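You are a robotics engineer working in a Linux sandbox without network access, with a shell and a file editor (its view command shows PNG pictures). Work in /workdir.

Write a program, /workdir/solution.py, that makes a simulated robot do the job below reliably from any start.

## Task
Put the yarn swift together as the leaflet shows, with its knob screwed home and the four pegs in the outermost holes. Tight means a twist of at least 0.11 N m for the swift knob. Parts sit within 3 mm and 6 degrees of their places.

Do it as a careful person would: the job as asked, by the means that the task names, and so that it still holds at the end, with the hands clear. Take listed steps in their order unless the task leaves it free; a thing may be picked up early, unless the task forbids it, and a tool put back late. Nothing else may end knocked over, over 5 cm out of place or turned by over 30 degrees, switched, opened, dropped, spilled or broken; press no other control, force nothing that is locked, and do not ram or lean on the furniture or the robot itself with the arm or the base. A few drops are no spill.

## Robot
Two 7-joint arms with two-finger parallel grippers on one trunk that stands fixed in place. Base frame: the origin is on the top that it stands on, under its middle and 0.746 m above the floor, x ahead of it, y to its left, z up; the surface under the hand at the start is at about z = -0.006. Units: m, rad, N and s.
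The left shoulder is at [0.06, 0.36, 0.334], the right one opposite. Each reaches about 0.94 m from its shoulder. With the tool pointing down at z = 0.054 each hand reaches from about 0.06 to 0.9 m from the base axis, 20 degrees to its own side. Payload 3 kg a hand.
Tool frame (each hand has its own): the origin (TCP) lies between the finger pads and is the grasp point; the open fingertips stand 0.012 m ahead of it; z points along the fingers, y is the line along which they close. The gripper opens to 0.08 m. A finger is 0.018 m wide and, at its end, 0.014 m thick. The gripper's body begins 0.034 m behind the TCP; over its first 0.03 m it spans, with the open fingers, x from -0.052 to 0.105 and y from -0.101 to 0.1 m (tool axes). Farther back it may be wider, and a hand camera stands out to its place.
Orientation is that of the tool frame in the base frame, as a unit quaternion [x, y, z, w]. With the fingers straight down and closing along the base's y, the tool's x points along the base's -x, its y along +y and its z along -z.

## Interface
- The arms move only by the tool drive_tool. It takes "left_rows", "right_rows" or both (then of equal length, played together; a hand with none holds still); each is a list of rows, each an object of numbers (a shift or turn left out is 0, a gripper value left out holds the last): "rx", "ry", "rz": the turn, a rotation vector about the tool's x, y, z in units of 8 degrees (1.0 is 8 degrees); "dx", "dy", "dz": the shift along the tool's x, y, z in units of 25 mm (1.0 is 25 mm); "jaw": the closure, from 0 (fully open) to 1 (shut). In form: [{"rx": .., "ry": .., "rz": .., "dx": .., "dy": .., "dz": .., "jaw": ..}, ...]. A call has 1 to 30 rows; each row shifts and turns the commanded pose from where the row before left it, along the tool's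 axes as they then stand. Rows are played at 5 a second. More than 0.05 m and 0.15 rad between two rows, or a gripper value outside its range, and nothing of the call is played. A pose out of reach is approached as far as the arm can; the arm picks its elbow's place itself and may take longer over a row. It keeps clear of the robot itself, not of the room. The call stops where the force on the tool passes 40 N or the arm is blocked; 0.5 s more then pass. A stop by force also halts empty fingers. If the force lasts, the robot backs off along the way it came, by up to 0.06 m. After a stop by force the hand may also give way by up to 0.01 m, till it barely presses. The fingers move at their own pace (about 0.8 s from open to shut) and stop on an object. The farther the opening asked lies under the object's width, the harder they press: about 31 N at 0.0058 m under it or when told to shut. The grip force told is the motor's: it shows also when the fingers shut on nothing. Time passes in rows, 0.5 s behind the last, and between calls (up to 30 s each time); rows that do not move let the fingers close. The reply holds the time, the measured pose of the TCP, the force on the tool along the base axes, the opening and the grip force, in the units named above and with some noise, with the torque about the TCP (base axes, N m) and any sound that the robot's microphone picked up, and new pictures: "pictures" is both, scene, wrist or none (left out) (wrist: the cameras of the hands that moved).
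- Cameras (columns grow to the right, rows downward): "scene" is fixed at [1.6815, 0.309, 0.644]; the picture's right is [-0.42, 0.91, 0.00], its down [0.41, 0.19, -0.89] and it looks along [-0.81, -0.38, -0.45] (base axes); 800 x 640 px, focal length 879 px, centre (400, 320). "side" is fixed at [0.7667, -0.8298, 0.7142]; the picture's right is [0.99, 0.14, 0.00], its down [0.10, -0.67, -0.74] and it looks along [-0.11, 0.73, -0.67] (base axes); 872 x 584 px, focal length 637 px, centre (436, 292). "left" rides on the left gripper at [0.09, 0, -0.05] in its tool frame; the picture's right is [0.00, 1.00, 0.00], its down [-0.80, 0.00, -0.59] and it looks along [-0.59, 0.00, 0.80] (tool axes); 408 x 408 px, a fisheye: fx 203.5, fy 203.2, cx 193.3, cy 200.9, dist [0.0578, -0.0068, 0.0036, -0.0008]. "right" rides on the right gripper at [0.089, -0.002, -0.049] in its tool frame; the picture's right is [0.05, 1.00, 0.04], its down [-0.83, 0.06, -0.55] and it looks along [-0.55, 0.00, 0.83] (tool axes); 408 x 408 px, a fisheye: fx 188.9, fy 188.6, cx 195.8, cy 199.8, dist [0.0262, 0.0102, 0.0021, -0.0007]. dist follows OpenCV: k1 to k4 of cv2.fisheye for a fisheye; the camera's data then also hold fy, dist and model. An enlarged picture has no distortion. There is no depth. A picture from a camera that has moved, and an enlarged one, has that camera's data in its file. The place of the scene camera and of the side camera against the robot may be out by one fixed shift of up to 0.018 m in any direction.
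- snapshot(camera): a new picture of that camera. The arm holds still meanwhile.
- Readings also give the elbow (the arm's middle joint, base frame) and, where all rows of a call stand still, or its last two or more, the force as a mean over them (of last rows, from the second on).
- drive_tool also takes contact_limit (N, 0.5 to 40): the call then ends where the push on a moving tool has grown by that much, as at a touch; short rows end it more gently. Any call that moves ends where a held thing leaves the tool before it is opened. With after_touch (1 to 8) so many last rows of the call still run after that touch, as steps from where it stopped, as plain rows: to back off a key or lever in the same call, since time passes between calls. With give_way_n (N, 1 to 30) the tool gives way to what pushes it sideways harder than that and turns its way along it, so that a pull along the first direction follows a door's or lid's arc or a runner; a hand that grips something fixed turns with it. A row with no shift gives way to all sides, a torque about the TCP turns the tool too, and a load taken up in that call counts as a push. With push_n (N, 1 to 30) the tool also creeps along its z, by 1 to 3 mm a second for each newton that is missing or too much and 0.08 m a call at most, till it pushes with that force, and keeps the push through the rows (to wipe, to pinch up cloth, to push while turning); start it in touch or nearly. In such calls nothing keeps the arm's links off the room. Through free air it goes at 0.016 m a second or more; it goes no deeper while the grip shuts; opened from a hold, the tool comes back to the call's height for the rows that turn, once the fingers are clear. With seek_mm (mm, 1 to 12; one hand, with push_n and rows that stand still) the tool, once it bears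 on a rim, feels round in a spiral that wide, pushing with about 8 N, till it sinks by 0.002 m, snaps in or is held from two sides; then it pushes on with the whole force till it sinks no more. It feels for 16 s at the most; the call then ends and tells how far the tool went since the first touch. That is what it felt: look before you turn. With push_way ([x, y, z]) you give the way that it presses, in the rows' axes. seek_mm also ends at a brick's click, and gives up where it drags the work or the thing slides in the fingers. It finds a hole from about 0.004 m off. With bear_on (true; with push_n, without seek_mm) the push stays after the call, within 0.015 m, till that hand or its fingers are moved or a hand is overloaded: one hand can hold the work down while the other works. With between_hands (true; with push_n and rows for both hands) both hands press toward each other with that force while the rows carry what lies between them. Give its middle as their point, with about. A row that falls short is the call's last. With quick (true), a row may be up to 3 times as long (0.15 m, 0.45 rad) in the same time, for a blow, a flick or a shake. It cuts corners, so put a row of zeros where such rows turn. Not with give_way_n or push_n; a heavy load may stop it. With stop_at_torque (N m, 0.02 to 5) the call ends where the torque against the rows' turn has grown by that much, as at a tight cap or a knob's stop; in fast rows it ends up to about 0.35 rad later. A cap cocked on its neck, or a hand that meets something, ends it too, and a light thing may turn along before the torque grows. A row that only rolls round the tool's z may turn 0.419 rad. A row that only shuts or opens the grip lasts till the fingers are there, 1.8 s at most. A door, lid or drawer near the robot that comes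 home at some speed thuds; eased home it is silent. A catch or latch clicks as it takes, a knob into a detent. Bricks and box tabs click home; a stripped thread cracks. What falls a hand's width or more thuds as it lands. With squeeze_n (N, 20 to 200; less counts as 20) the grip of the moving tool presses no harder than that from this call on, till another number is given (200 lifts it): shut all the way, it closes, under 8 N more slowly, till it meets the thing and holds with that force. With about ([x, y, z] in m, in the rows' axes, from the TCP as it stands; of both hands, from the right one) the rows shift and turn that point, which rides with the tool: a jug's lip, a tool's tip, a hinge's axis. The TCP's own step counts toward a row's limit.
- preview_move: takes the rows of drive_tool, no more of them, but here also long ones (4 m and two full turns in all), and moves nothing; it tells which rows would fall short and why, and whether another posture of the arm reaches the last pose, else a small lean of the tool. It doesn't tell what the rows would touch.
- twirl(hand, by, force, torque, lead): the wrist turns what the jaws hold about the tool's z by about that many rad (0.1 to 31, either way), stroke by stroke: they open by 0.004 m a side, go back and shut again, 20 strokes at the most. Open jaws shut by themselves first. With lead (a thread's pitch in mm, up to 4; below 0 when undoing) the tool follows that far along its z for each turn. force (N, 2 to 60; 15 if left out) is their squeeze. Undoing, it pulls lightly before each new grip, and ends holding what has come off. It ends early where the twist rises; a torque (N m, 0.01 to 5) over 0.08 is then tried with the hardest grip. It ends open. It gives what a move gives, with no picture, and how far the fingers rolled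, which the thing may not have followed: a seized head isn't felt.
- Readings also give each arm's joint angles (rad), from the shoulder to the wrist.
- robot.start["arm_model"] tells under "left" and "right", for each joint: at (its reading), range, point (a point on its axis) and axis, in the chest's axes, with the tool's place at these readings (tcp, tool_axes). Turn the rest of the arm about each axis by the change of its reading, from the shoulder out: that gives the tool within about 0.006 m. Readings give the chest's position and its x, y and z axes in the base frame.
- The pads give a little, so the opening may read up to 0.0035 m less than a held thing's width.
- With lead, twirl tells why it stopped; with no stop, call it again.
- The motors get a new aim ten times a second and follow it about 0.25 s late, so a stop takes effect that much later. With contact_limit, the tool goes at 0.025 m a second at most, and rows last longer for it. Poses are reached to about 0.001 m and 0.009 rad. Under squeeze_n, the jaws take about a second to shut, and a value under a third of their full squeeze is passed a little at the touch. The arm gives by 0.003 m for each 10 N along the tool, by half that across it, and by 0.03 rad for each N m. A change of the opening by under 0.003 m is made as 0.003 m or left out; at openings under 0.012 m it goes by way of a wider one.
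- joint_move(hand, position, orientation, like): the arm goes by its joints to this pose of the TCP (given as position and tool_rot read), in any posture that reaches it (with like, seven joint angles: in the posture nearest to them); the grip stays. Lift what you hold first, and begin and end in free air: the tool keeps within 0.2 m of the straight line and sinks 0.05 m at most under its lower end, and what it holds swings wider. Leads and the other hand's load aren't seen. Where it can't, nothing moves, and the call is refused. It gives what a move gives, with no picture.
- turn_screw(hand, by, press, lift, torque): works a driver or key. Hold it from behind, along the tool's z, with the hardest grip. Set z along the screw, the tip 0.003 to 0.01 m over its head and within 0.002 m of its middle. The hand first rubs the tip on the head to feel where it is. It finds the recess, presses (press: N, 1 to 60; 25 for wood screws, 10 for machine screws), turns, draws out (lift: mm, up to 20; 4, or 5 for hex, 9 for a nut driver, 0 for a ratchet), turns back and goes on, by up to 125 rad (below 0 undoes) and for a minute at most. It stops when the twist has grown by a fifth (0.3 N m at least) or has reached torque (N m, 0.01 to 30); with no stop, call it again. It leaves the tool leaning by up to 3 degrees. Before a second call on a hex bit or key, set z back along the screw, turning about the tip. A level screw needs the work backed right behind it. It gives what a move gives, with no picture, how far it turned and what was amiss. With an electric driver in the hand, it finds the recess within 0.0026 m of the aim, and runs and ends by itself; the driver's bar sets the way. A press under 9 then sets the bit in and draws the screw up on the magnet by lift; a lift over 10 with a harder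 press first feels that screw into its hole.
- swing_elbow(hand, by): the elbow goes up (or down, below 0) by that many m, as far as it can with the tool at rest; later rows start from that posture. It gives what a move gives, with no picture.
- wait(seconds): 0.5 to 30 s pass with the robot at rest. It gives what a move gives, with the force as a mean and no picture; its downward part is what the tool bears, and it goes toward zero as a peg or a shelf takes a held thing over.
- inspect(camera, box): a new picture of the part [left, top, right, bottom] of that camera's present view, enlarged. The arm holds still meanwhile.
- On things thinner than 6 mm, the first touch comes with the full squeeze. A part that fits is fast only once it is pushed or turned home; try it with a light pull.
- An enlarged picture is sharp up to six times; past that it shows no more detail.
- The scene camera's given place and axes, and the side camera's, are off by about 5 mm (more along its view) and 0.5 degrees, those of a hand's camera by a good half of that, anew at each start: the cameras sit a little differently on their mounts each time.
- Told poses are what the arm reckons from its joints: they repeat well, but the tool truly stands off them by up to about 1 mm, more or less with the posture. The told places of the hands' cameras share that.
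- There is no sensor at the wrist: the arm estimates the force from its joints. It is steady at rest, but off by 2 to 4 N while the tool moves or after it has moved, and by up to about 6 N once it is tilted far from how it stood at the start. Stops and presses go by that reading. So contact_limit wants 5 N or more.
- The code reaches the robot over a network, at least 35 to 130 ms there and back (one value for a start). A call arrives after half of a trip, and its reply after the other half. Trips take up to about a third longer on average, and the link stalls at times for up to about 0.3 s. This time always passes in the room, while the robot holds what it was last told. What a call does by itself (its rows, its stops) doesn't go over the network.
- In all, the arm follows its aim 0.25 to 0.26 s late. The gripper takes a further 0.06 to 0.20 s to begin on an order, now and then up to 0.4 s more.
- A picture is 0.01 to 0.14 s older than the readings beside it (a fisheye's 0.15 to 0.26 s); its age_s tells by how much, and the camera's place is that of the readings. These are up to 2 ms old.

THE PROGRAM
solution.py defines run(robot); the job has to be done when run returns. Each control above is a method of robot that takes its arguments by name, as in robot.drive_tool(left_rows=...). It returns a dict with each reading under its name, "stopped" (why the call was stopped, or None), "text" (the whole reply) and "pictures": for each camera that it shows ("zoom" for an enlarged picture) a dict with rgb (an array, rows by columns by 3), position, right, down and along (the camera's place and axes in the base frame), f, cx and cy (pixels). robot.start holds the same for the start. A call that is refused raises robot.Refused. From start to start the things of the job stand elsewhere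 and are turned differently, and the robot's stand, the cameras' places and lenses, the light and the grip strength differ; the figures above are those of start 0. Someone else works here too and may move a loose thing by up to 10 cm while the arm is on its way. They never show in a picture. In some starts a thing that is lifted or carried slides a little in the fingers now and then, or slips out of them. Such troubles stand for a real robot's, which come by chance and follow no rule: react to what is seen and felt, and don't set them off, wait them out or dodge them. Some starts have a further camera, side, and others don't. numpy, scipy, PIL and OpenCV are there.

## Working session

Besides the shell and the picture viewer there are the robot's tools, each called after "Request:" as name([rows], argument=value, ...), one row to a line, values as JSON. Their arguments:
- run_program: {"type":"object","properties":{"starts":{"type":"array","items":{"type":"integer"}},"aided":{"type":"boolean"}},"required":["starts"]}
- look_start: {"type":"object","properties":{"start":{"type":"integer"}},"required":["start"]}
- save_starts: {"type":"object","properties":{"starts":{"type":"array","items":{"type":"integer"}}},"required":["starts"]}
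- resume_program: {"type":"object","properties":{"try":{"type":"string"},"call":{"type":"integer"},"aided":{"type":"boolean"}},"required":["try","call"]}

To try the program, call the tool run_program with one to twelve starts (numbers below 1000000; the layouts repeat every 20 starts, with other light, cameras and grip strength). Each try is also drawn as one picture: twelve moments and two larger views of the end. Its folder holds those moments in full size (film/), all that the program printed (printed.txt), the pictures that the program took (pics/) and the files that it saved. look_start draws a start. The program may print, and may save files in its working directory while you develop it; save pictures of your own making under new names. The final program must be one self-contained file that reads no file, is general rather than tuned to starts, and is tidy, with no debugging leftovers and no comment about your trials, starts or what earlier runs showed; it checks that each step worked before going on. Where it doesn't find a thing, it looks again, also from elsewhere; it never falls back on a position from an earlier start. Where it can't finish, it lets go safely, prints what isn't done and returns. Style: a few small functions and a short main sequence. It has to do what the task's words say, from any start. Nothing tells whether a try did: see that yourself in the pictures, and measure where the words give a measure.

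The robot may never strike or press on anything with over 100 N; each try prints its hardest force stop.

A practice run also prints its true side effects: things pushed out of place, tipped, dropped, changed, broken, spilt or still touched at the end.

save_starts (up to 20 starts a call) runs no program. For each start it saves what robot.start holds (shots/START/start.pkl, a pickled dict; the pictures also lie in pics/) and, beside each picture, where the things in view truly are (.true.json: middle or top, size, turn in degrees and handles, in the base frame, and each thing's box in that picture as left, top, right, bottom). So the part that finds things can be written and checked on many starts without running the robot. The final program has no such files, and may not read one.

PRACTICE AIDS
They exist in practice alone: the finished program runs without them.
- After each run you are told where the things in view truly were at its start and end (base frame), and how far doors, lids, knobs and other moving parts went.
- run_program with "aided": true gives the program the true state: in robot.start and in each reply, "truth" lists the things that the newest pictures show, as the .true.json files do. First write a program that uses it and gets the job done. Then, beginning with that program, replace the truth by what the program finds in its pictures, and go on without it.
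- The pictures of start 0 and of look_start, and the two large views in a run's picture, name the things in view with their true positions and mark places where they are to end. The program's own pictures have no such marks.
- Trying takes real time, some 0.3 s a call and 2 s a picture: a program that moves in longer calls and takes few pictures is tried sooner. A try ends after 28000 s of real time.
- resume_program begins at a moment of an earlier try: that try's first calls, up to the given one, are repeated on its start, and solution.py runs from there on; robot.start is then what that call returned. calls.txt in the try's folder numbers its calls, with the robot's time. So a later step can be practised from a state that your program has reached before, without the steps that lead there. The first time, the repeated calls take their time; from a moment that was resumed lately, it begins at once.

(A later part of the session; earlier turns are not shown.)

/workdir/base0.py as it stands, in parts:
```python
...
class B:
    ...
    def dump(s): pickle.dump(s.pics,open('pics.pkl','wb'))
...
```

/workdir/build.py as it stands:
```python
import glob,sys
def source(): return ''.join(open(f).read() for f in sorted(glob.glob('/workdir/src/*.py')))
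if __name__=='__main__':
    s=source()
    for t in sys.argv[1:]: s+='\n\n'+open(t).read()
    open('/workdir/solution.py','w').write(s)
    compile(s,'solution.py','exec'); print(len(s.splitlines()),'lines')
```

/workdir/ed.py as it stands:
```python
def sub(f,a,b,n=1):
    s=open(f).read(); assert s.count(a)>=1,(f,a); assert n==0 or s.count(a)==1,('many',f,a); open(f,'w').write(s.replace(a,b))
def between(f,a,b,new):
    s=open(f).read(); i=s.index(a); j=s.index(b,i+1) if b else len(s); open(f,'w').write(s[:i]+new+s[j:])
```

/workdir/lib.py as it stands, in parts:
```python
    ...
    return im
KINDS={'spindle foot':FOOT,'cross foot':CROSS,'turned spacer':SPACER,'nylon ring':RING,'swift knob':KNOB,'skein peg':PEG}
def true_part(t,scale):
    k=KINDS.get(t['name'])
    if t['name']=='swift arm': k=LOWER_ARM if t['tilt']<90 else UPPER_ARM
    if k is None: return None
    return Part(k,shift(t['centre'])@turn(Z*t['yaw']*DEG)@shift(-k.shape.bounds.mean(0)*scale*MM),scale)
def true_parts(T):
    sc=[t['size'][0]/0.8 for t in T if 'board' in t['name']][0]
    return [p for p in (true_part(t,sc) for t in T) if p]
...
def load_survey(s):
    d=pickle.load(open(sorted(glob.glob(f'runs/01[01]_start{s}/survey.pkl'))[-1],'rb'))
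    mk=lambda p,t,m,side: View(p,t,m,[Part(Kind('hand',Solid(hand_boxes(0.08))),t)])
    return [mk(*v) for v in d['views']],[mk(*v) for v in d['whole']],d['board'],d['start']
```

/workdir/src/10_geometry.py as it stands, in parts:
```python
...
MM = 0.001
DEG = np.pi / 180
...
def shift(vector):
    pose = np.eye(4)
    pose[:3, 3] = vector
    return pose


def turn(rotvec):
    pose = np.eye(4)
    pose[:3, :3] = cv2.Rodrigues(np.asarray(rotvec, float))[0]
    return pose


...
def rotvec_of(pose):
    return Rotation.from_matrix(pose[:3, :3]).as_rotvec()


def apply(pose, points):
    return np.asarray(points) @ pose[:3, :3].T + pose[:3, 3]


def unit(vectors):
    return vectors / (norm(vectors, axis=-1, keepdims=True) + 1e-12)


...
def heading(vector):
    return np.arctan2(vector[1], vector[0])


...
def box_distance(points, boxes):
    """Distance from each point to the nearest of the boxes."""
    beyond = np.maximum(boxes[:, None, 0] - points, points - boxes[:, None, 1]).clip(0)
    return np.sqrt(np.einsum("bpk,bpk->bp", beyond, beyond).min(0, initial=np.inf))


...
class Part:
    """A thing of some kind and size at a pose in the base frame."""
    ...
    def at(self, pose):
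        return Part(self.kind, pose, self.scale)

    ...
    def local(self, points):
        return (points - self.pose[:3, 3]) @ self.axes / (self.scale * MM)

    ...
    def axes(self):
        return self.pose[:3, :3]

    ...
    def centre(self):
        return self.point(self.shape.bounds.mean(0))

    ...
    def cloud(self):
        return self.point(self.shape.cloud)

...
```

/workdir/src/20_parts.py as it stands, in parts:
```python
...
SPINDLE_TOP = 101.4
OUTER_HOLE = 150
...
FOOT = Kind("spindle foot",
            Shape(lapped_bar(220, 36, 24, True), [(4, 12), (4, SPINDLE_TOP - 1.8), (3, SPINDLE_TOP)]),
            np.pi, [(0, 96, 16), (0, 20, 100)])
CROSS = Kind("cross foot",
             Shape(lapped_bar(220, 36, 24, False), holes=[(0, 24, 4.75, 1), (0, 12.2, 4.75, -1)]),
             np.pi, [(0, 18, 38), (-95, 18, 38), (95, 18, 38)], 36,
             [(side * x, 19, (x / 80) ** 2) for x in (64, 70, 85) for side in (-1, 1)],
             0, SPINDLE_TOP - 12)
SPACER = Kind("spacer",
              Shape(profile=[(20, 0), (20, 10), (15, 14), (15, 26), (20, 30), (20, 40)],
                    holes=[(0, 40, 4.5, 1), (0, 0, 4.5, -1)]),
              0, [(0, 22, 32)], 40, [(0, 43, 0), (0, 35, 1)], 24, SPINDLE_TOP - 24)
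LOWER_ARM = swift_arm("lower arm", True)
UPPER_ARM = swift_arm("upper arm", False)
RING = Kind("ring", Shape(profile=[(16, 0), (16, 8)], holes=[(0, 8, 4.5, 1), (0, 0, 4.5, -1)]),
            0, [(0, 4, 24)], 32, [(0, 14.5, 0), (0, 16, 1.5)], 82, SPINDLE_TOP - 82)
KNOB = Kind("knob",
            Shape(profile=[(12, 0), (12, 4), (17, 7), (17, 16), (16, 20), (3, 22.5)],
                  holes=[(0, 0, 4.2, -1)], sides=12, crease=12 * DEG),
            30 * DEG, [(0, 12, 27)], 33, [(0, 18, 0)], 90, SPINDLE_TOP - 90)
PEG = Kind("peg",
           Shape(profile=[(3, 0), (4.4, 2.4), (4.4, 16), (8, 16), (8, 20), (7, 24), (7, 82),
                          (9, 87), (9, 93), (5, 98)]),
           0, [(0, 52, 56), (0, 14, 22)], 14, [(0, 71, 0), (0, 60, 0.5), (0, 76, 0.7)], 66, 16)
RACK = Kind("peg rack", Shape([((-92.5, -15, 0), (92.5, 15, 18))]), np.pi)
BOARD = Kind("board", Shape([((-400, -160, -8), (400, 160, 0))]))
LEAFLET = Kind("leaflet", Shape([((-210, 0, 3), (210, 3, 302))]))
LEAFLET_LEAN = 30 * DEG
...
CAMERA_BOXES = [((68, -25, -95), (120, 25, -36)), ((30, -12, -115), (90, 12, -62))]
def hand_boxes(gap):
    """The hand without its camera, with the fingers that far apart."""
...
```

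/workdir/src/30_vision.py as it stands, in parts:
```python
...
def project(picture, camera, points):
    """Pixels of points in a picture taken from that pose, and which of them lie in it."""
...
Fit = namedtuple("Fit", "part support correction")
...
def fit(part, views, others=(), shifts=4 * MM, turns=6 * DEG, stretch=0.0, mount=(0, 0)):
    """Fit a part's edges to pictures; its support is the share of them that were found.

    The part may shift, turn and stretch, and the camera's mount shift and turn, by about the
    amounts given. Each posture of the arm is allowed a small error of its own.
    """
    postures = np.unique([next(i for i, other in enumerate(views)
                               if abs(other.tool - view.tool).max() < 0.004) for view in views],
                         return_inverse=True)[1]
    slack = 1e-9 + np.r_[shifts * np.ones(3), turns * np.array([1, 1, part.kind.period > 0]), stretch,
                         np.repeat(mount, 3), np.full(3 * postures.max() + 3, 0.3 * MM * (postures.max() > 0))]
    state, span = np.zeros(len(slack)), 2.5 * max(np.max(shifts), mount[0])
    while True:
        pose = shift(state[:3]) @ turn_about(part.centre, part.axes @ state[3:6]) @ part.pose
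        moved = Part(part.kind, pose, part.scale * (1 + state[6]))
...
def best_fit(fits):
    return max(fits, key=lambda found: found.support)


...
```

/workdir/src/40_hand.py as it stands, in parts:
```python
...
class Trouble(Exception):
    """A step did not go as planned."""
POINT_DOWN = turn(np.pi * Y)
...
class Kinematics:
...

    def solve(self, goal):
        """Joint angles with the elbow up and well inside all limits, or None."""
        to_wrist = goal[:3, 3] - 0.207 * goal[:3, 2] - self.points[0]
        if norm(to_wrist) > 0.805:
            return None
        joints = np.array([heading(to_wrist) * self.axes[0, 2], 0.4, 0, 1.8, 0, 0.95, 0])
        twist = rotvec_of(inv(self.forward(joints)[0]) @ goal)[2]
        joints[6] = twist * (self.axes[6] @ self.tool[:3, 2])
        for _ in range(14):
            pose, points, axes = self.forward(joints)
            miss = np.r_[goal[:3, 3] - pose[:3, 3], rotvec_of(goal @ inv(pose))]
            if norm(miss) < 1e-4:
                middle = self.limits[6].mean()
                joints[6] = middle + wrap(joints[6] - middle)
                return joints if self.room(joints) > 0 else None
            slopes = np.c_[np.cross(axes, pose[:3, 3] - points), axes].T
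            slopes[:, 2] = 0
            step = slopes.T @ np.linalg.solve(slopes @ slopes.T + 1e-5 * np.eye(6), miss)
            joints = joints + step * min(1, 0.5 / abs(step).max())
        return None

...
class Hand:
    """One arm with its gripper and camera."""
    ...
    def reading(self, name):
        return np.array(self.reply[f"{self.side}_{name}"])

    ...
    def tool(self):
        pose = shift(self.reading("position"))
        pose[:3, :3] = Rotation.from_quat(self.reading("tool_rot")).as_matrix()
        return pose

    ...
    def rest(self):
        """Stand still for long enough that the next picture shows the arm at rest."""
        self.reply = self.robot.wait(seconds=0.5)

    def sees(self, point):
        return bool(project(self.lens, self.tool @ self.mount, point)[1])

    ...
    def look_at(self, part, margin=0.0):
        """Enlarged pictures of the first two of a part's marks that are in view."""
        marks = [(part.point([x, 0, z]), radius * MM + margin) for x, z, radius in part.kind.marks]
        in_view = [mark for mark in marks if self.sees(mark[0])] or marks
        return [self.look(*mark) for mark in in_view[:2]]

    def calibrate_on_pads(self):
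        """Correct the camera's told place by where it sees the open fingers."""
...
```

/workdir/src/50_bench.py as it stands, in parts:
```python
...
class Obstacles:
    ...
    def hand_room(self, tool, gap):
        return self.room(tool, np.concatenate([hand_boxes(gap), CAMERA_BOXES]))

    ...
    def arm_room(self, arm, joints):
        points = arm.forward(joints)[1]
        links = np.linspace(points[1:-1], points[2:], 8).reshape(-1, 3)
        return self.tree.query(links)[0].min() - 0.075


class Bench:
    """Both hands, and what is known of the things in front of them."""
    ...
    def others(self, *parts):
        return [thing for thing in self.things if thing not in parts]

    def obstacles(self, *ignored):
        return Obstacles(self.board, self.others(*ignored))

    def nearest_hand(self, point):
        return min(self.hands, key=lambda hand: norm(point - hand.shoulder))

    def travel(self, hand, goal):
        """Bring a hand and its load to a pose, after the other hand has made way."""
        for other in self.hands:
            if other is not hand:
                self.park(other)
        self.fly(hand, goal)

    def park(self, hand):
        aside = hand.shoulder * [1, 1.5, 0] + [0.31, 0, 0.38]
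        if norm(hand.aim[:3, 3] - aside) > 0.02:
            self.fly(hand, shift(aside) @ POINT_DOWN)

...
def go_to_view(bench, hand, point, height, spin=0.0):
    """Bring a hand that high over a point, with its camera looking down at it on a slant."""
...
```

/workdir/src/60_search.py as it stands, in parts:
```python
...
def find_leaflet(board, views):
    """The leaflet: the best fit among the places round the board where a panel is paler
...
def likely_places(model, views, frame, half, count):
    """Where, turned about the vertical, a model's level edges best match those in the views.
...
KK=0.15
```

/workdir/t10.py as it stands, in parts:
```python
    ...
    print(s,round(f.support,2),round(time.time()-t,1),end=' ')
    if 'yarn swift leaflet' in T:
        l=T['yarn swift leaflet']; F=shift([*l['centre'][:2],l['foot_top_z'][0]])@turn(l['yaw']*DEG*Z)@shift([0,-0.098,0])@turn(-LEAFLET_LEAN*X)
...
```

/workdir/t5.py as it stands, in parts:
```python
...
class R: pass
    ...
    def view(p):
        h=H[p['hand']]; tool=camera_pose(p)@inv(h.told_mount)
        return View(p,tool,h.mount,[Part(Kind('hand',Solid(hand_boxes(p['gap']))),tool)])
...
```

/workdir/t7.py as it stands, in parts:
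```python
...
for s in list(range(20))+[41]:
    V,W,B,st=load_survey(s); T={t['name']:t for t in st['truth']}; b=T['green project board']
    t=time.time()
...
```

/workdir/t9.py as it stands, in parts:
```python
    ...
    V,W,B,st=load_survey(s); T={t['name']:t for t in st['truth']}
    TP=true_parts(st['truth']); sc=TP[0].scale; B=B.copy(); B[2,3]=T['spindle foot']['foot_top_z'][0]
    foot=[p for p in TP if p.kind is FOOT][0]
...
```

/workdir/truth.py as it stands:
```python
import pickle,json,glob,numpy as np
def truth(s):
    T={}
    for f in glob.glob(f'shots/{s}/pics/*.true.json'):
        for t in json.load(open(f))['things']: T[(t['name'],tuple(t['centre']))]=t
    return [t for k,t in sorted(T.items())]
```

```bash
cd /workdir && python3 - <<'E'
from ed import *
sub('src/60_search.py','KK=0.15\n','''

def resting(kind, roll, scale):
    """A part rolled onto one of its sides, lying at the origin."""
    part = Part(kind, turn(roll * X), scale)
    return part.at(shift(-np.r_[part.centre[:2], part.cloud[:, 2].min()]) @ part.pose)


def coincide(first, second):
    """Whether much of either part lies within the bounds of the other."""
    def share(part, other):
        points, (low, high) = other.local(part.cloud), other.shape.bounds
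        return ((points > low - 2) & (points < high + 2)).all(1).mean()

    return max(share(first, second), share(second, first)) > 0.4


def search(bench, kind, views, rolls=(0,)):
    """The part of a kind that fits the views best and is no known thing, or None."""
    def is_new(part):
        return not any(coincide(part, thing) for thing in bench.things)

    fits = [fit(guess, views, bench.things, turns=turns * DEG)
            for roll in rolls
            for guess in likely_places(resting(kind, roll * DEG, bench.board.scale), views,
                                       bench.board.pose, (0.6, 0.34), 24 if kind is PEG else 8)
            if is_new(guess) for turns in (3, 10)]
    good = [found for found in fits if found.support > 0.56 and is_new(found.part)]
    return best_fit(good).part if good else None
''')
sub('src/60_search.py','+ KK)','+ 0.15)')
sub('src/30_vision.py','''    postures = np.unique(''','''    views = [view for view in views if project(view.picture, view.camera, part.cloud)[1].any()]
    if not views:
        return Fit(part, 0.0, np.eye(4))
    postures = np.unique(''')
sub('src/40_hand.py','''        self.reply = self.robot.wait(seconds=0.5)
''','''        self.reply = self.robot.wait(seconds=0.5)
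        if self.load:
            self.load.pose = self.tool @ inv(self.grip)
''')
E
cat > src/70_plan.py <<'E'


# ---------------------------------------------------------------- choosing a grasp

Plan = namedtuple("Plan", "cost hand grip goal")
NO_PLAN = Plan(np.inf, None, None, None)
STANDOFF = 0.07
HOVER = 0.035


def jaw_gap(part):
    return (part.kind.width * part.scale + 13) * MM


def holds(part):
    """Tool poses on a part, in its frame, each with what speaks against it; the best first."""
    boxes = np.concatenate([hand_boxes(jaw_gap(part)), CAMERA_BOXES])
    options = []
    for (x, z, cost), pitch in itertools.product(part.kind.grips, range(-60, 61, 15)):
        hold = shift(np.array([x, 0, z]) * part.scale * MM) @ turn(pitch * DEG * Y) @ POINT_DOWN
        if box_distance(part.at(inv(hold)).cloud / MM, boxes).min() > 2:
            options.append((cost + (pitch / 30) ** 2, hold))
    return sorted(options, key=lambda option: option[0])


def approach_cost(hand, tool, gap, rise, obstacles, limit):
    """How tight it is to bring the hand straight down to a pose; infinite above the limit."""
    tools = [shift(height * Z) @ tool for height in np.linspace(0, rise, 4)]
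    room = np.inf
    for pose in tools:
        room = min(room, obstacles.hand_room(pose, gap)) if hand.arm.may_reach(pose) else 0
        if room < 1.2 * MM or 12 * MM / (room + 3 * MM) > limit:
            return np.inf
    postures = [hand.arm.solve(pose) for pose in (tools[0], tools[-1])]
    if any(joints is None for joints in postures) or obstacles.arm_room(hand.arm, postures[0]) < 0.015:
        return np.inf
    return 12 * MM / (room + 3 * MM) + 0.1 / (min(map(hand.arm.room, postures)) + 0.04)


def best_spin(hand, part, hold, rise, obstacles, limit):
    """Among the turns that leave a part alike, the one that suits a hold best, and its cost."""
    best, period = (np.inf, np.eye(4)), part.kind.period or 15 * DEG
    for angle in np.arange(0, 2 * np.pi - 1e-6, period):
        spin = turn(angle * Z)
        cost = approach_cost(hand, part.pose @ spin @ hold, jaw_gap(part), rise, obstacles, limit)
        if cost < limit:
            best, limit = (cost, spin), cost
    return best


def plan_transfer(hands, part, goal, depth, obstacles, limit=12.0):
    """The best way to take a part and to lower it by a depth into a goal, or NO_PLAN."""
    best = NO_PLAN
    for (cost, hold), hand in itertools.product(holds(part), hands):
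        if cost > limit - 0.6:
            break
        if part.kind is KNOB and depth and hold[2, 2] > -0.99:
            continue
        taking, spin = best_spin(hand, part, hold, STANDOFF, obstacles, limit - cost - 0.3)
        if taking < limit:
            placing, end_spin = best_spin(hand, part.at(goal), hold, depth + HOVER, obstacles,
                                          limit - cost - taking)
            if placing < limit:
                limit = cost + taking + placing
                best = Plan(limit, hand, spin @ hold, goal @ end_spin @ inv(spin))
    return best
E
cat > t11.py <<'E'
from lib import *
class R: pass
out={}
for s in list(range(20)):
    V,W,B,st=load_survey(s); T={t['name']:t for t in st['truth']}
    TP=true_parts(st['truth']); sc=TP[0].scale
    foot=[p for p in TP if p.kind is FOOT][0]
    for m in {v.mount.tobytes() for v in V}:
        vs=[v for v in V+W if v.mount.tobytes()==m]
        c=best_fit(fit(foot,vs,shifts=0.2*MM,turns=0.3*DEG,mount=(1.5*MM,0.3*DEG)) for _ in range(3)).correction
        for v in vs: v.mount=c@v.mount; v.camera=v.tool@v.mount
    r=R(); r.start=st; bench=Bench(r); t=time.time()
    B=B.copy(); B[2,3]=foot.pose[2,3]
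    bench.board=fit(Part(BOARD,B,sc),W,(),np.array([6,6,0])*MM,np.array([0,0,1.5])*DEG).part
    bench.things=[find_leaflet(bench.board,W).part,Part(RACK,bench.board.pose@shift(np.array([267.5,115,0])*MM*sc),sc)]
    print(s,end=' ')
    for k in (FOOT,CROSS,LOWER_ARM,UPPER_ARM,SPACER,RING,KNOB,PEG,PEG,PEG,PEG):
        p=search(bench,k,V) or search(bench,k,V,(30,60,90,180))
        if p is None: print(k.name,'MISSING',end=' '); continue
        bench.things.append(p)
        print(k.name[:3],f"{min(norm(p.centre-q.centre) for q in TP if q.kind is k)/MM:.0f}mm {np.arccos(p.pose[2,2])/DEG:.0f}°",end=' | ')
    print(round(time.time()-t),flush=True)
    out[s]=[(p.kind.name,p.pose,p.scale) for p in [bench.board]+bench.things]
pickle.dump(out,open('layouts.pkl','wb'))
E
python3 - <<'E'
from ed import *
sub('src/40_hand.py','''    def solve(self, goal):
        """Joint angles with the elbow up and well inside all limits, or None."""
        to_wrist = goal[:3, 3] - 0.207 * goal[:3, 2] - self.points[0]
        if norm(to_wrist) > 0.805:
            return None
        joints = np.array([heading(to_wrist) * self.axes[0, 2], 0.4, 0, 1.8, 0, 0.95, 0])
''','''    def to_wrist(self, tool):
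        return tool[:3, 3] - 0.207 * tool[:3, 2] - self.points[0]

    def may_reach(self, goal):
        return norm(self.to_wrist(goal)) < 0.81

    def solve(self, goal):
        """Joint angles with the elbow up and well inside all limits, or None."""
        if not self.may_reach(goal):
            return None
        joints = np.array([heading(self.to_wrist(goal)) * self.axes[0, 2], 0.4, 0, 1.8, 0, 0.95, 0])
''')
E
python3 t11.py
```

```text
0 spi 2mm 0° | cro 2mm 0° | low 4mm 0° | upp 4mm 1° | spa 5mm 0° | rin 4mm 2° | kno 6mm 0° | peg 3mm 1° | peg 3mm 0° | peg 2mm 0° | peg 6mm 1° | 21
1 spi 1mm 0° | cro 1mm 1° | low 0mm 0° | upp 0mm 0° | spa 0mm 0° | rin 1mm 2° | kno 2mm 1° | peg 1mm 0° | peg 2mm 0° | peg 2mm 1° | peg 2mm 1° | 18
2 spi 1mm 0° | cro 1mm 4° | low 2mm 0° | upp 3mm 0° | spa 2mm 0° | rin 3mm 8° | kno 3mm 1° | peg 2mm 0° | peg 1mm 1° | peg 5mm 2° | peg 2mm 0° | 18
3 spi 1mm 0° | cro 1mm 0° | low 2mm 0° | upp 3mm 0° | spa 3mm 0° | rin 3mm 0° | kno 3mm 1° | peg 2mm 0° | peg 2mm 0° | peg 2mm 0° | peg 3mm 0° | 21
4 spi 0mm 0° | cro 1mm 1° | low 0mm 0° | upp 1mm 0° | spa 1mm 15° | rin 1mm 0° | kno 1mm 1° | peg 2mm 0° | peg 1mm 0° | peg 1mm 0° | peg 0mm 0° | 17
5 spi 2mm 0° | cro 0mm 4° | low 1mm 0° | upp 2mm 1° | spa 1mm 0° | rin 1mm 1° | kno 2mm 2° | peg 1mm 1° | peg 1mm 0° | peg 1mm 0° | peg 1mm 0° | 19
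6 spi 0mm 0° | cro 1mm 2° | low 1mm 0° | upp 0mm 1° | spa 1mm 0° | rin 1mm 10° | kno 1mm 2° | peg 2mm 1° | peg 3mm 1° | peg 1mm 0° | peg 1mm 0° | 14
7 spi 1mm 0° | cro 2mm 6° | low 3mm 0° | upp 3mm 0° | spa 2mm 0° | rin 3mm 1° | kno 3mm 0° | peg 1mm 0° | peg 1mm 0° | peg 1mm 1° | peg 7mm 1° | 18
8 spi 0mm 0° | cro 1mm 0° | low 1mm 0° | upp 1mm 1° | spa 0mm 1° | rin 1mm 1° | kno 1mm 3° | peg 3mm 0° | peg 1mm 0° | peg 2mm 1° | peg 2mm 1° | 21
9 spi 1mm 0° | cro 2mm 5° | low 3mm 1° | upp 3mm 0° | spa 3mm 0° | rin 3mm 1° | kno 4mm 1° | peg 2mm 0° | peg 2mm 0° | peg 2mm 1° | peg 5mm 1° | 19
10 spi 3mm 0° | cro 3mm 6° | low 6mm 1° | upp 6mm 1° | spa 5mm 0° | rin 3mm 2° | kno 4mm 0° | peg 3mm 1° | peg 4mm 0° | peg 3mm 0° | peg 3mm 1° | 22
11 spi 1mm 0° | cro 1mm 3° | low 1mm 1° | upp 2mm 0° | spa 1mm 0° | rin 2mm 4° | kno 3mm 1° | peg 2mm 0° | peg 1mm 0° | peg 1mm 0° | peg 3mm 0° | 21
12 spi 2mm 0° | cro 2mm 4° | low 5mm 1° | upp 2mm 2° | spa 4mm 1° | rin 6mm 18° | kno 5mm 1° | peg 1mm 0° | peg 3mm 1° | peg 5mm 1° | peg 4mm 1° | 19
13 spi 1mm 0° | cro 2mm 11° | low 1mm 0° | upp 1mm 0° | spa 1mm 0° | rin 2mm 0° | kno 1mm 1° | peg 1mm 0° | peg 1mm 0° | peg 1mm 0° | peg 0mm 0° | 20
14 spi 1mm 0° | cro 1mm 3° | low 1mm 0° | upp 1mm 1° | spa 1mm 1° | rin 1mm 0° | kno 1mm 5° | peg 1mm 0° | peg 1mm 0° | peg 0mm 0° | peg 2mm 0° | 19
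15 spi 0mm 0° | cro 1mm 0° | low 2mm 0° | upp 2mm 0° | spa 3mm 0° | rin 1mm 1° | kno 3mm 1° | peg 1mm 0° | peg 1mm 0° | peg 1mm 0° | peg 3mm 0° | 19
16 spi 3mm 0° | cro 2mm 0° | low 2mm 1° | upp 4mm 1° | spa 2mm 1° | rin 1mm 5° | kno 6mm 1° | peg 4mm 0° | peg 1mm 0° | peg 2mm 0° | peg 2mm 0° | 17
17 spi 1mm 0° | cro 1mm 16° | low 1mm 2° | upp 1mm 1° | spa 1mm 1° | rin 1mm 2° | knob MISSING peg 1mm 0° | peg 4mm 1° | peg 0mm 0° | peg 1mm 0° | 20
18 spi 1mm 0° | cro 2mm 3° | low 1mm 1° | upp 2mm 1° | spa 2mm 0° | rin 1mm 0° | kno 2mm 2° | peg 2mm 0° | peg 2mm 0° | peg 4mm 0° | peg 4mm 1° | 14
19 spi 1mm 1° | cro 2mm 5° | low 1mm 1° | upp 1mm 1° | spa 2mm 0° | rin 2mm 16° | kno 2mm 2° | peg 3mm 1° | peg 0mm 0° | peg 1mm 1° | peg 1mm 1° | 15
```

```bash
cd /workdir && cat > src/65_look.py <<'E'


# ---------------------------------------------------------------- keeping track of things

SLIDE = np.array([3, 3, 0.5]) * MM
SPIN = np.array([0.1, 0.1, 4]) * DEG


def measure(bench, part, views, shifts=3 * MM, turns=5 * DEG):
    """Correct a part's pose by pictures; False if it is not about where it was."""
    found = best_fit(fit(part, views, bench.others(part), share * shifts, share * turns)
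                     for share in (0.4, 1, 1, 2))
    if found.support > 0.52:
        part.pose = found.part.pose
    return found.support > 0.52


def move_swift(bench, anchor, pose):
    change = pose @ inv(anchor.pose)
    for part in bench.swift:
        part.pose = change @ part.pose


def measure_swift(bench, anchor, views):
    """Measure one part of the swift and move the others with it."""
    before = anchor.pose
    if not measure(bench, anchor, views, SLIDE, SPIN):
        raise Trouble("the swift is not where it was")
    anchor.pose, after = before, anchor.pose
    move_swift(bench, anchor, after)


def survey(bench, stations, height=0.38, spin=0.0):
    """Overlapping pictures of the board and its surroundings, and whole pictures."""
    tiles, wholes = [], []
    for hand, along in itertools.product(bench.hands, stations):
        point = apply(bench.board.pose, along * X)
        if hand is bench.nearest_hand(point) or norm((point - hand.shoulder)[:2]) < 0.86:
            go_to_view(bench, hand, point, height, spin)
            tiles += [hand.look(point + side * bench.board.axes[:, 1], 0.18) for side in (-0.12, 0.12)]
            wholes.append(hand.look())
    return tiles, wholes


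def calibrate_on_foot(bench, hand, foot):
    """Refine a camera's mount, and the kit's size and height, by views all round the foot."""
    views = []
    for spin in (-90 * DEG, 0, 90 * DEG):
        go_to_view(bench, hand, foot.point(SPINDLE_TOP * Z), 0.08, spin)
        views += hand.look_at(foot, 0.004)
    found = best_fit(fit(foot, views, stretch=0.02, mount=(0.4 * MM, 0.3 * DEG)) for _ in range(4))
    if found.support < 0.65:
        raise Trouble("the spindle foot is not where it was")
    hand.mount = found.correction @ hand.mount
    foot.pose, foot.scale = found.part.pose, found.part.scale
    bench.board.pose[2, 3], bench.board.scale = foot.pose[2, 3], foot.scale
E
cat > src/80_moves.py <<'E'


# ---------------------------------------------------------------- handling parts

TOUCH = 7


def above(pose, height):
    return shift(height * Z) @ pose


def take(bench, part, plan):
    """Look at a part from just above, grip it and lift it."""
    hand = plan.hand
    for _ in range(3):
        before = part.centre
        bench.travel(hand, above(part.pose @ plan.grip, STANDOFF))
        hand.rest()
        if not measure(bench, part, hand.look_at(part, 0.008)):
            raise Trouble(f"the {part.kind.name} is not where it was")
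        if norm(part.centre - before) < 0.008:
            break
    grasp = part.pose @ plan.grip
    along_fingers = unit(Z - grasp[2, 1] * grasp[:3, 1])
    hand.set_gap(jaw_gap(part))
    hand.drive(shift(0.05 * along_fingers) @ grasp)
    if not hand.drive(grasp, 0.025, contact_limit=TOUCH):
        raise Trouble(f"the fingers met something beside the {part.kind.name}")
    hand.set_gap(0)
    if abs(hand.gap - part.kind.width * part.scale * MM) > 3.5 * MM:
        raise Trouble(f"the fingers missed the {part.kind.name}")
    hand.load, hand.grip = part, plan.grip
    hand.drive(above(grasp, STANDOFF), 0.06)


def measure_load(bench, hand):
    """Measure how the held part sits in the fingers."""
    hand.rest()
    part = hand.load
    if hand.gap < part.kind.width * part.scale * MM - 5 * MM:
        hand.load = None
        raise Trouble(f"the {part.kind.name} slipped out of the fingers")
    views = hand.look_at(part)
    if not measure(bench, part, views):
        raise Trouble(f"the {part.kind.name} sits badly in the fingers")
    hand.grip = inv(part.pose) @ views[0].tool


def let_go(hand, rise):
    hand.set_gap(hand.gap + 0.012)
    hand.load = None
    hand.drive(above(hand.aim, rise), 0.08)


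def seat_of(bench, kind, hole=0):
    """The pose that a part is to have in the swift."""
    foot = bench.swift[0]
    pose = foot.pose @ shift(kind.seat * foot.scale * MM * Z)
    if kind is PEG:
        return pose @ turn(hole * np.pi / 2 * Z) @ shift(OUTER_HOLE * foot.scale * MM * X)
    return pose @ turn((kind in (CROSS, UPPER_ARM)) * np.pi / 2 * Z)
E
cat > tail_log.py <<'E'
import pickle as _pickle, time as _time
np.set_printoptions(suppress=True,linewidth=200)
LOG=[]; _NV=[0]
def _show(p): return f"{p.kind.name} {(p.pose[:3,3]/MM).round(1)} tilt {(p.pose[:2,2]/DEG).round(1)} yaw {heading(p.pose[:3,0])/DEG:.1f}"
def _delta(a,b): return f"d {((b[:3,3]-a[:3,3])/MM).round(2)} r {(rotvec_of(b@inv(a))/DEG).round(2)}"
_measure=measure; _best_fit=best_fit; _last=[None]
def best_fit(fits):
    _last[0]=_best_fit(fits); return _last[0]
def measure(bench,part,views,*a,**k):
    before=part.pose; ok=_measure(bench,part,views,*a,**k); f=_last[0]
    print(f'  #{len(LOG)} measure {ok} {f.support:.2f}',_show(f.part),_delta(before,f.part.pose))
    LOG.append(dict(kind=part.kind.name,scale=part.scale,before=before,after=f.part.pose,support=f.support,args=a,views=[v.number for v in views],others=[(o.kind.name,o.pose,o.scale) for o in bench.others(part)]))
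    return ok
_look=Hand.look; VIEWS=[]
def look(self,*a,**k):
    v=_look(self,*a,**k); v.number=len(VIEWS)
    VIEWS.append(({k:x for k,x in v.picture.items() if k!='rgb'},v.tool,v.mount,self.gap,self.side)); return v
Hand.look=look
_drive=Hand.drive
def drive(self,goal,*a,**k):
    ok=_drive(self,goal,*a,**k)
    print(f"  t{self.reply['time_s']} drive {self.side} {ok} {(goal[:3,3]/MM).round()} {_delta(goal,self.tool)} F {self.reading('wrist_force')} gap {self.gap/MM:.1f} {self.reply['stopped'] or ''} {self.reply.get('sound') or ''}")
    return ok
Hand.drive=drive
_jump=Hand.jump
def jump(self,goal):
    _jump(self,goal)
    print(f"  t{self.reply['time_s']} jump {self.side} {(goal[:3,3]/MM).round()} yaw {heading(-goal[:3,0])/DEG:.0f} lean {np.arccos(min(1,-goal[2,2]))/DEG:.0f} gap {self.gap/MM:.1f} dq {abs(self.arm.solve(goal)-self.reading('joint angles')).max():.2f}")
Hand.jump=jump
_set_gap=Hand.set_gap
def set_gap(self,g,*a,**k):
    _set_gap(self,g,*a,**k); print(f"  t{self.reply['time_s']} gap {g/MM:.1f} -> {self.gap/MM:.1f} grip {self.reading('grasp_force')} F {self.reading('wrist_force')} {self.reply['stopped'] or ''}")
Hand.set_gap=set_gap
def dump():
    _pickle.dump((LOG,VIEWS),open('log.pkl','wb')); print('\n'*3000)
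E
cat > tail_mech.py <<'E'
import traceback
KINDS={'spindle foot':FOOT,'cross foot':CROSS,'turned spacer':SPACER,'nylon ring':RING,'swift knob':KNOB,'skein peg':PEG}
def from_truth(bench,TT):
    T={t['name']:t for t in TT}; b=T['green project board']; sc=b['size'][0]/0.8
    bench.board=Part(BOARD,shift([*b['centre'][:2],T['spindle foot']['foot_top_z'][0]])@turn(b['yaw']*DEG*Z),sc)
    l=T['yarn swift leaflet']
    bench.things=[Part(LEAFLET,shift([*l['centre'][:2],l['foot_top_z'][0]])@turn(l['yaw']*DEG*Z)@shift([0,-0.098,0])@turn(-LEAFLET_LEAN*X)),Part(RACK,bench.board.pose@shift(np.array([267.5,115,0])*MM*sc),sc)]
    for t in TT:
        k=KINDS.get(t['name'])
        if t['name']=='swift arm': k=LOWER_ARM if t['tilt']<90 else UPPER_ARM
        if k: bench.things.append(Part(k,shift(t['centre'])@turn(Z*t['yaw']*DEG)@shift(-k.shape.bounds.mean(0)*sc*MM),sc))
def put(bench,part,plan,anchor):
    hand=plan.hand; k=part.kind; entry=k.entry*part.scale*MM
    rel=inv(anchor.pose)@plan.goal
    hover=above(plan.goal@hand.grip,entry+HOVER)
    if k.period==np.pi: hover=hover@shift(0.045*Y*np.sign(hover[:3,1]@(hand.shoulder-hover[:3,3])))
    bench.travel(hand,hover); measure_load(bench,hand)
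    if k is PEG:
        P=apply(plan.goal,entry*Z); views=[hand.look(P,0.025),hand.look(P,0.08)]
    else: views=hand.look_at(anchor)
    measure_swift(bench,anchor,views)
    if k is not PEG:
        for p in bench.swift[1:]: measure(bench,p,views,1*MM,np.array([.5,.5,4])*DEG)
    goal=anchor.pose@rel
    hand.drive(above(goal@hand.grip,entry+0.02))
    for h in [entry+0.004,entry-0.008]+([24*part.scale*MM+0.004] if k is CROSS else [])+[0.0005]:
        if h<0: continue
        ok=hand.drive(above(goal@hand.grip,h),0.025 if h>entry else 0.012,contact_limit=TOUCH)
        measure_load(bench,hand); print('   off',_delta(above(goal,h),part.pose))
        if not ok: break
    if k is KNOB:
        for i in range(4):
            hand.reply=bench.robot.twirl(hand=hand.side,by=31,lead=1.25,torque=0.16); hand.aim=hand.tool
            print(hand.reply['text'])
            if hand.reply['stopped']: break
    let_go(hand,max(entry,0.03)+HOVER); hand.rest()
    measure(bench,part,hand.look_at(part)); print('   end',_delta(goal,part.pose))
    bench.swift.append(part)
def run(robot):
  try:
    bench=Bench(robot); from_truth(bench,robot.start['truth'])
    of=lambda k:[p for p in bench.things if p.kind is k]
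    foot=of(FOOT)[0]; bench.swift=[foot]
    for h in bench.hands:
        h.drive(shift((0.40-h.aim[2,3])*Z)@h.aim); h.rest(); h.calibrate_on_pads()
    for h in bench.hands[::-1]:
        calibrate_on_foot(bench,h,foot); print('cal',_last[0].support,_delta(np.eye(4),_last[0].correction),_show(foot),foot.scale)
    for k in (CROSS,SPACER,LOWER_ARM,UPPER_ARM,RING,KNOB):
        part=of(k)[0]; t=_time.time(); plan=plan_transfer(bench.hands,part,seat_of(bench,k),k.entry*MM,bench.obstacles(part))
        print('==',k.name,plan.cost,plan.hand.side,(plan.grip[:3,3]/MM).round(),round(_time.time()-t,1))
        take(bench,part,plan); put(bench,part,plan,foot)
    for hole in (2,3,1,0):
        plan,part=min(((plan_transfer(bench.hands,p,seat_of(bench,PEG,hole),0.016,bench.obstacles(p)),p) for p in of(PEG) if p not in bench.swift),key=lambda x:x[0].cost)
        print('== peg',hole,plan.cost,plan.hand.side,(plan.grip[:3,3]/MM).round())
        arm=of(UPPER_ARM if hole%2 else LOWER_ARM)[0]
        P=min((arm.point([s*150,0,2]) for s in (-1,1)),key=lambda P:norm(P-plan.goal[:3,3])); plan.goal[:3,3]=P
        take(bench,part,plan); put(bench,part,plan,arm)
    for h in bench.hands: bench.park(h)
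  except Exception: traceback.print_exc(file=__import__('sys').stdout)
  for t in robot.snapshot(camera='scene')['truth']: print({k:t[k] for k in ('name','centre','yaw','tilt','foot_top_z') if k in t})
  dump()
E
python3 build.py tail_log.py tail_mech.py
```

```text
1169 lines
```

Request:
run_program(starts=[16], aided=true)

```text
start 16: the program ran to its end; ended at 84 s after 75 calls; force stops 0; side effects: none; picture: runs/012_start16/film.png
truly, at the start (base frame, m): cross foot middle [0.458, -0.211, 0.013], turned 97.0 degrees; turned spacer middle [0.42, -0.449, 0.021], turned -137.0 degrees; swift arm middle [0.66, -0.298, 0.01], turned -148.0 degrees; swift arm middle [0.845, -0.06, 0.01], turned 49.0 degrees; nylon ring middle [0.428, -0.366, 0.006], turned -58.0 degrees; skein peg middle [0.68, 0.06, 0.05], turned 140.0 degrees; skein peg middle [0.684, 0.104, 0.048], turned -96.0 degrees; skein peg middle [0.731, 0.129, 0.05], turned 50.0 degrees; skein peg middle [0.756, 0.164, 0.05], turned 54.0 degrees; swift knob middle [0.816, -0.16, 0.013], turned 131.0 degrees; spindle foot middle [0.629, -0.138, 0.05], turned 54.0 degrees; green project board middle [0.656, -0.158, 0.007], turned 54.0 degrees; yarn swift leaflet middle [0.306, 0.004, 0.127], turned 56.0 degrees
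truly, at the end (base frame, m): cross foot middle [0.63, -0.14, 0.024], turned -36.0 degrees; turned spacer middle [0.42, -0.449, 0.021], turned -137.0 degrees; swift arm middle [0.66, -0.298, 0.01], turned -148.0 degrees; swift arm middle [0.845, -0.06, 0.01], turned 49.0 degrees; nylon ring middle [0.428, -0.366, 0.006], turned -58.0 degrees; skein peg middle [0.68, 0.06, 0.05], turned 140.0 degrees; skein peg middle [0.684, 0.104, 0.048], turned -96.0 degrees; skein peg middle [0.731, 0.129, 0.05], turned 50.0 degrees; skein peg middle [0.756, 0.164, 0.05], turned 54.0 degrees; swift knob middle [0.816, -0.16, 0.013], turned 131.0 degrees; spindle foot middle [0.63, -0.139, 0.05], turned 54.0 degrees; green project board middle [0.656, -0.158, 0.007], turned 54.0 degrees; yarn swift leaflet middle [0.306, 0.004, 0.127], turned 56.0 degrees; teal t-shirt middle [0.428, 0.48, 0.022], its own corners (two of the hem, then the upper outer ends) [[0.469, 0.428, -0.004], [0.497, 0.515, -0.004], [0.488, 0.555, -0.005], [0.416, 0.387, -0.005]], the middle of its top edge [0.361, 0.555, -0.004], 20% lying open
```

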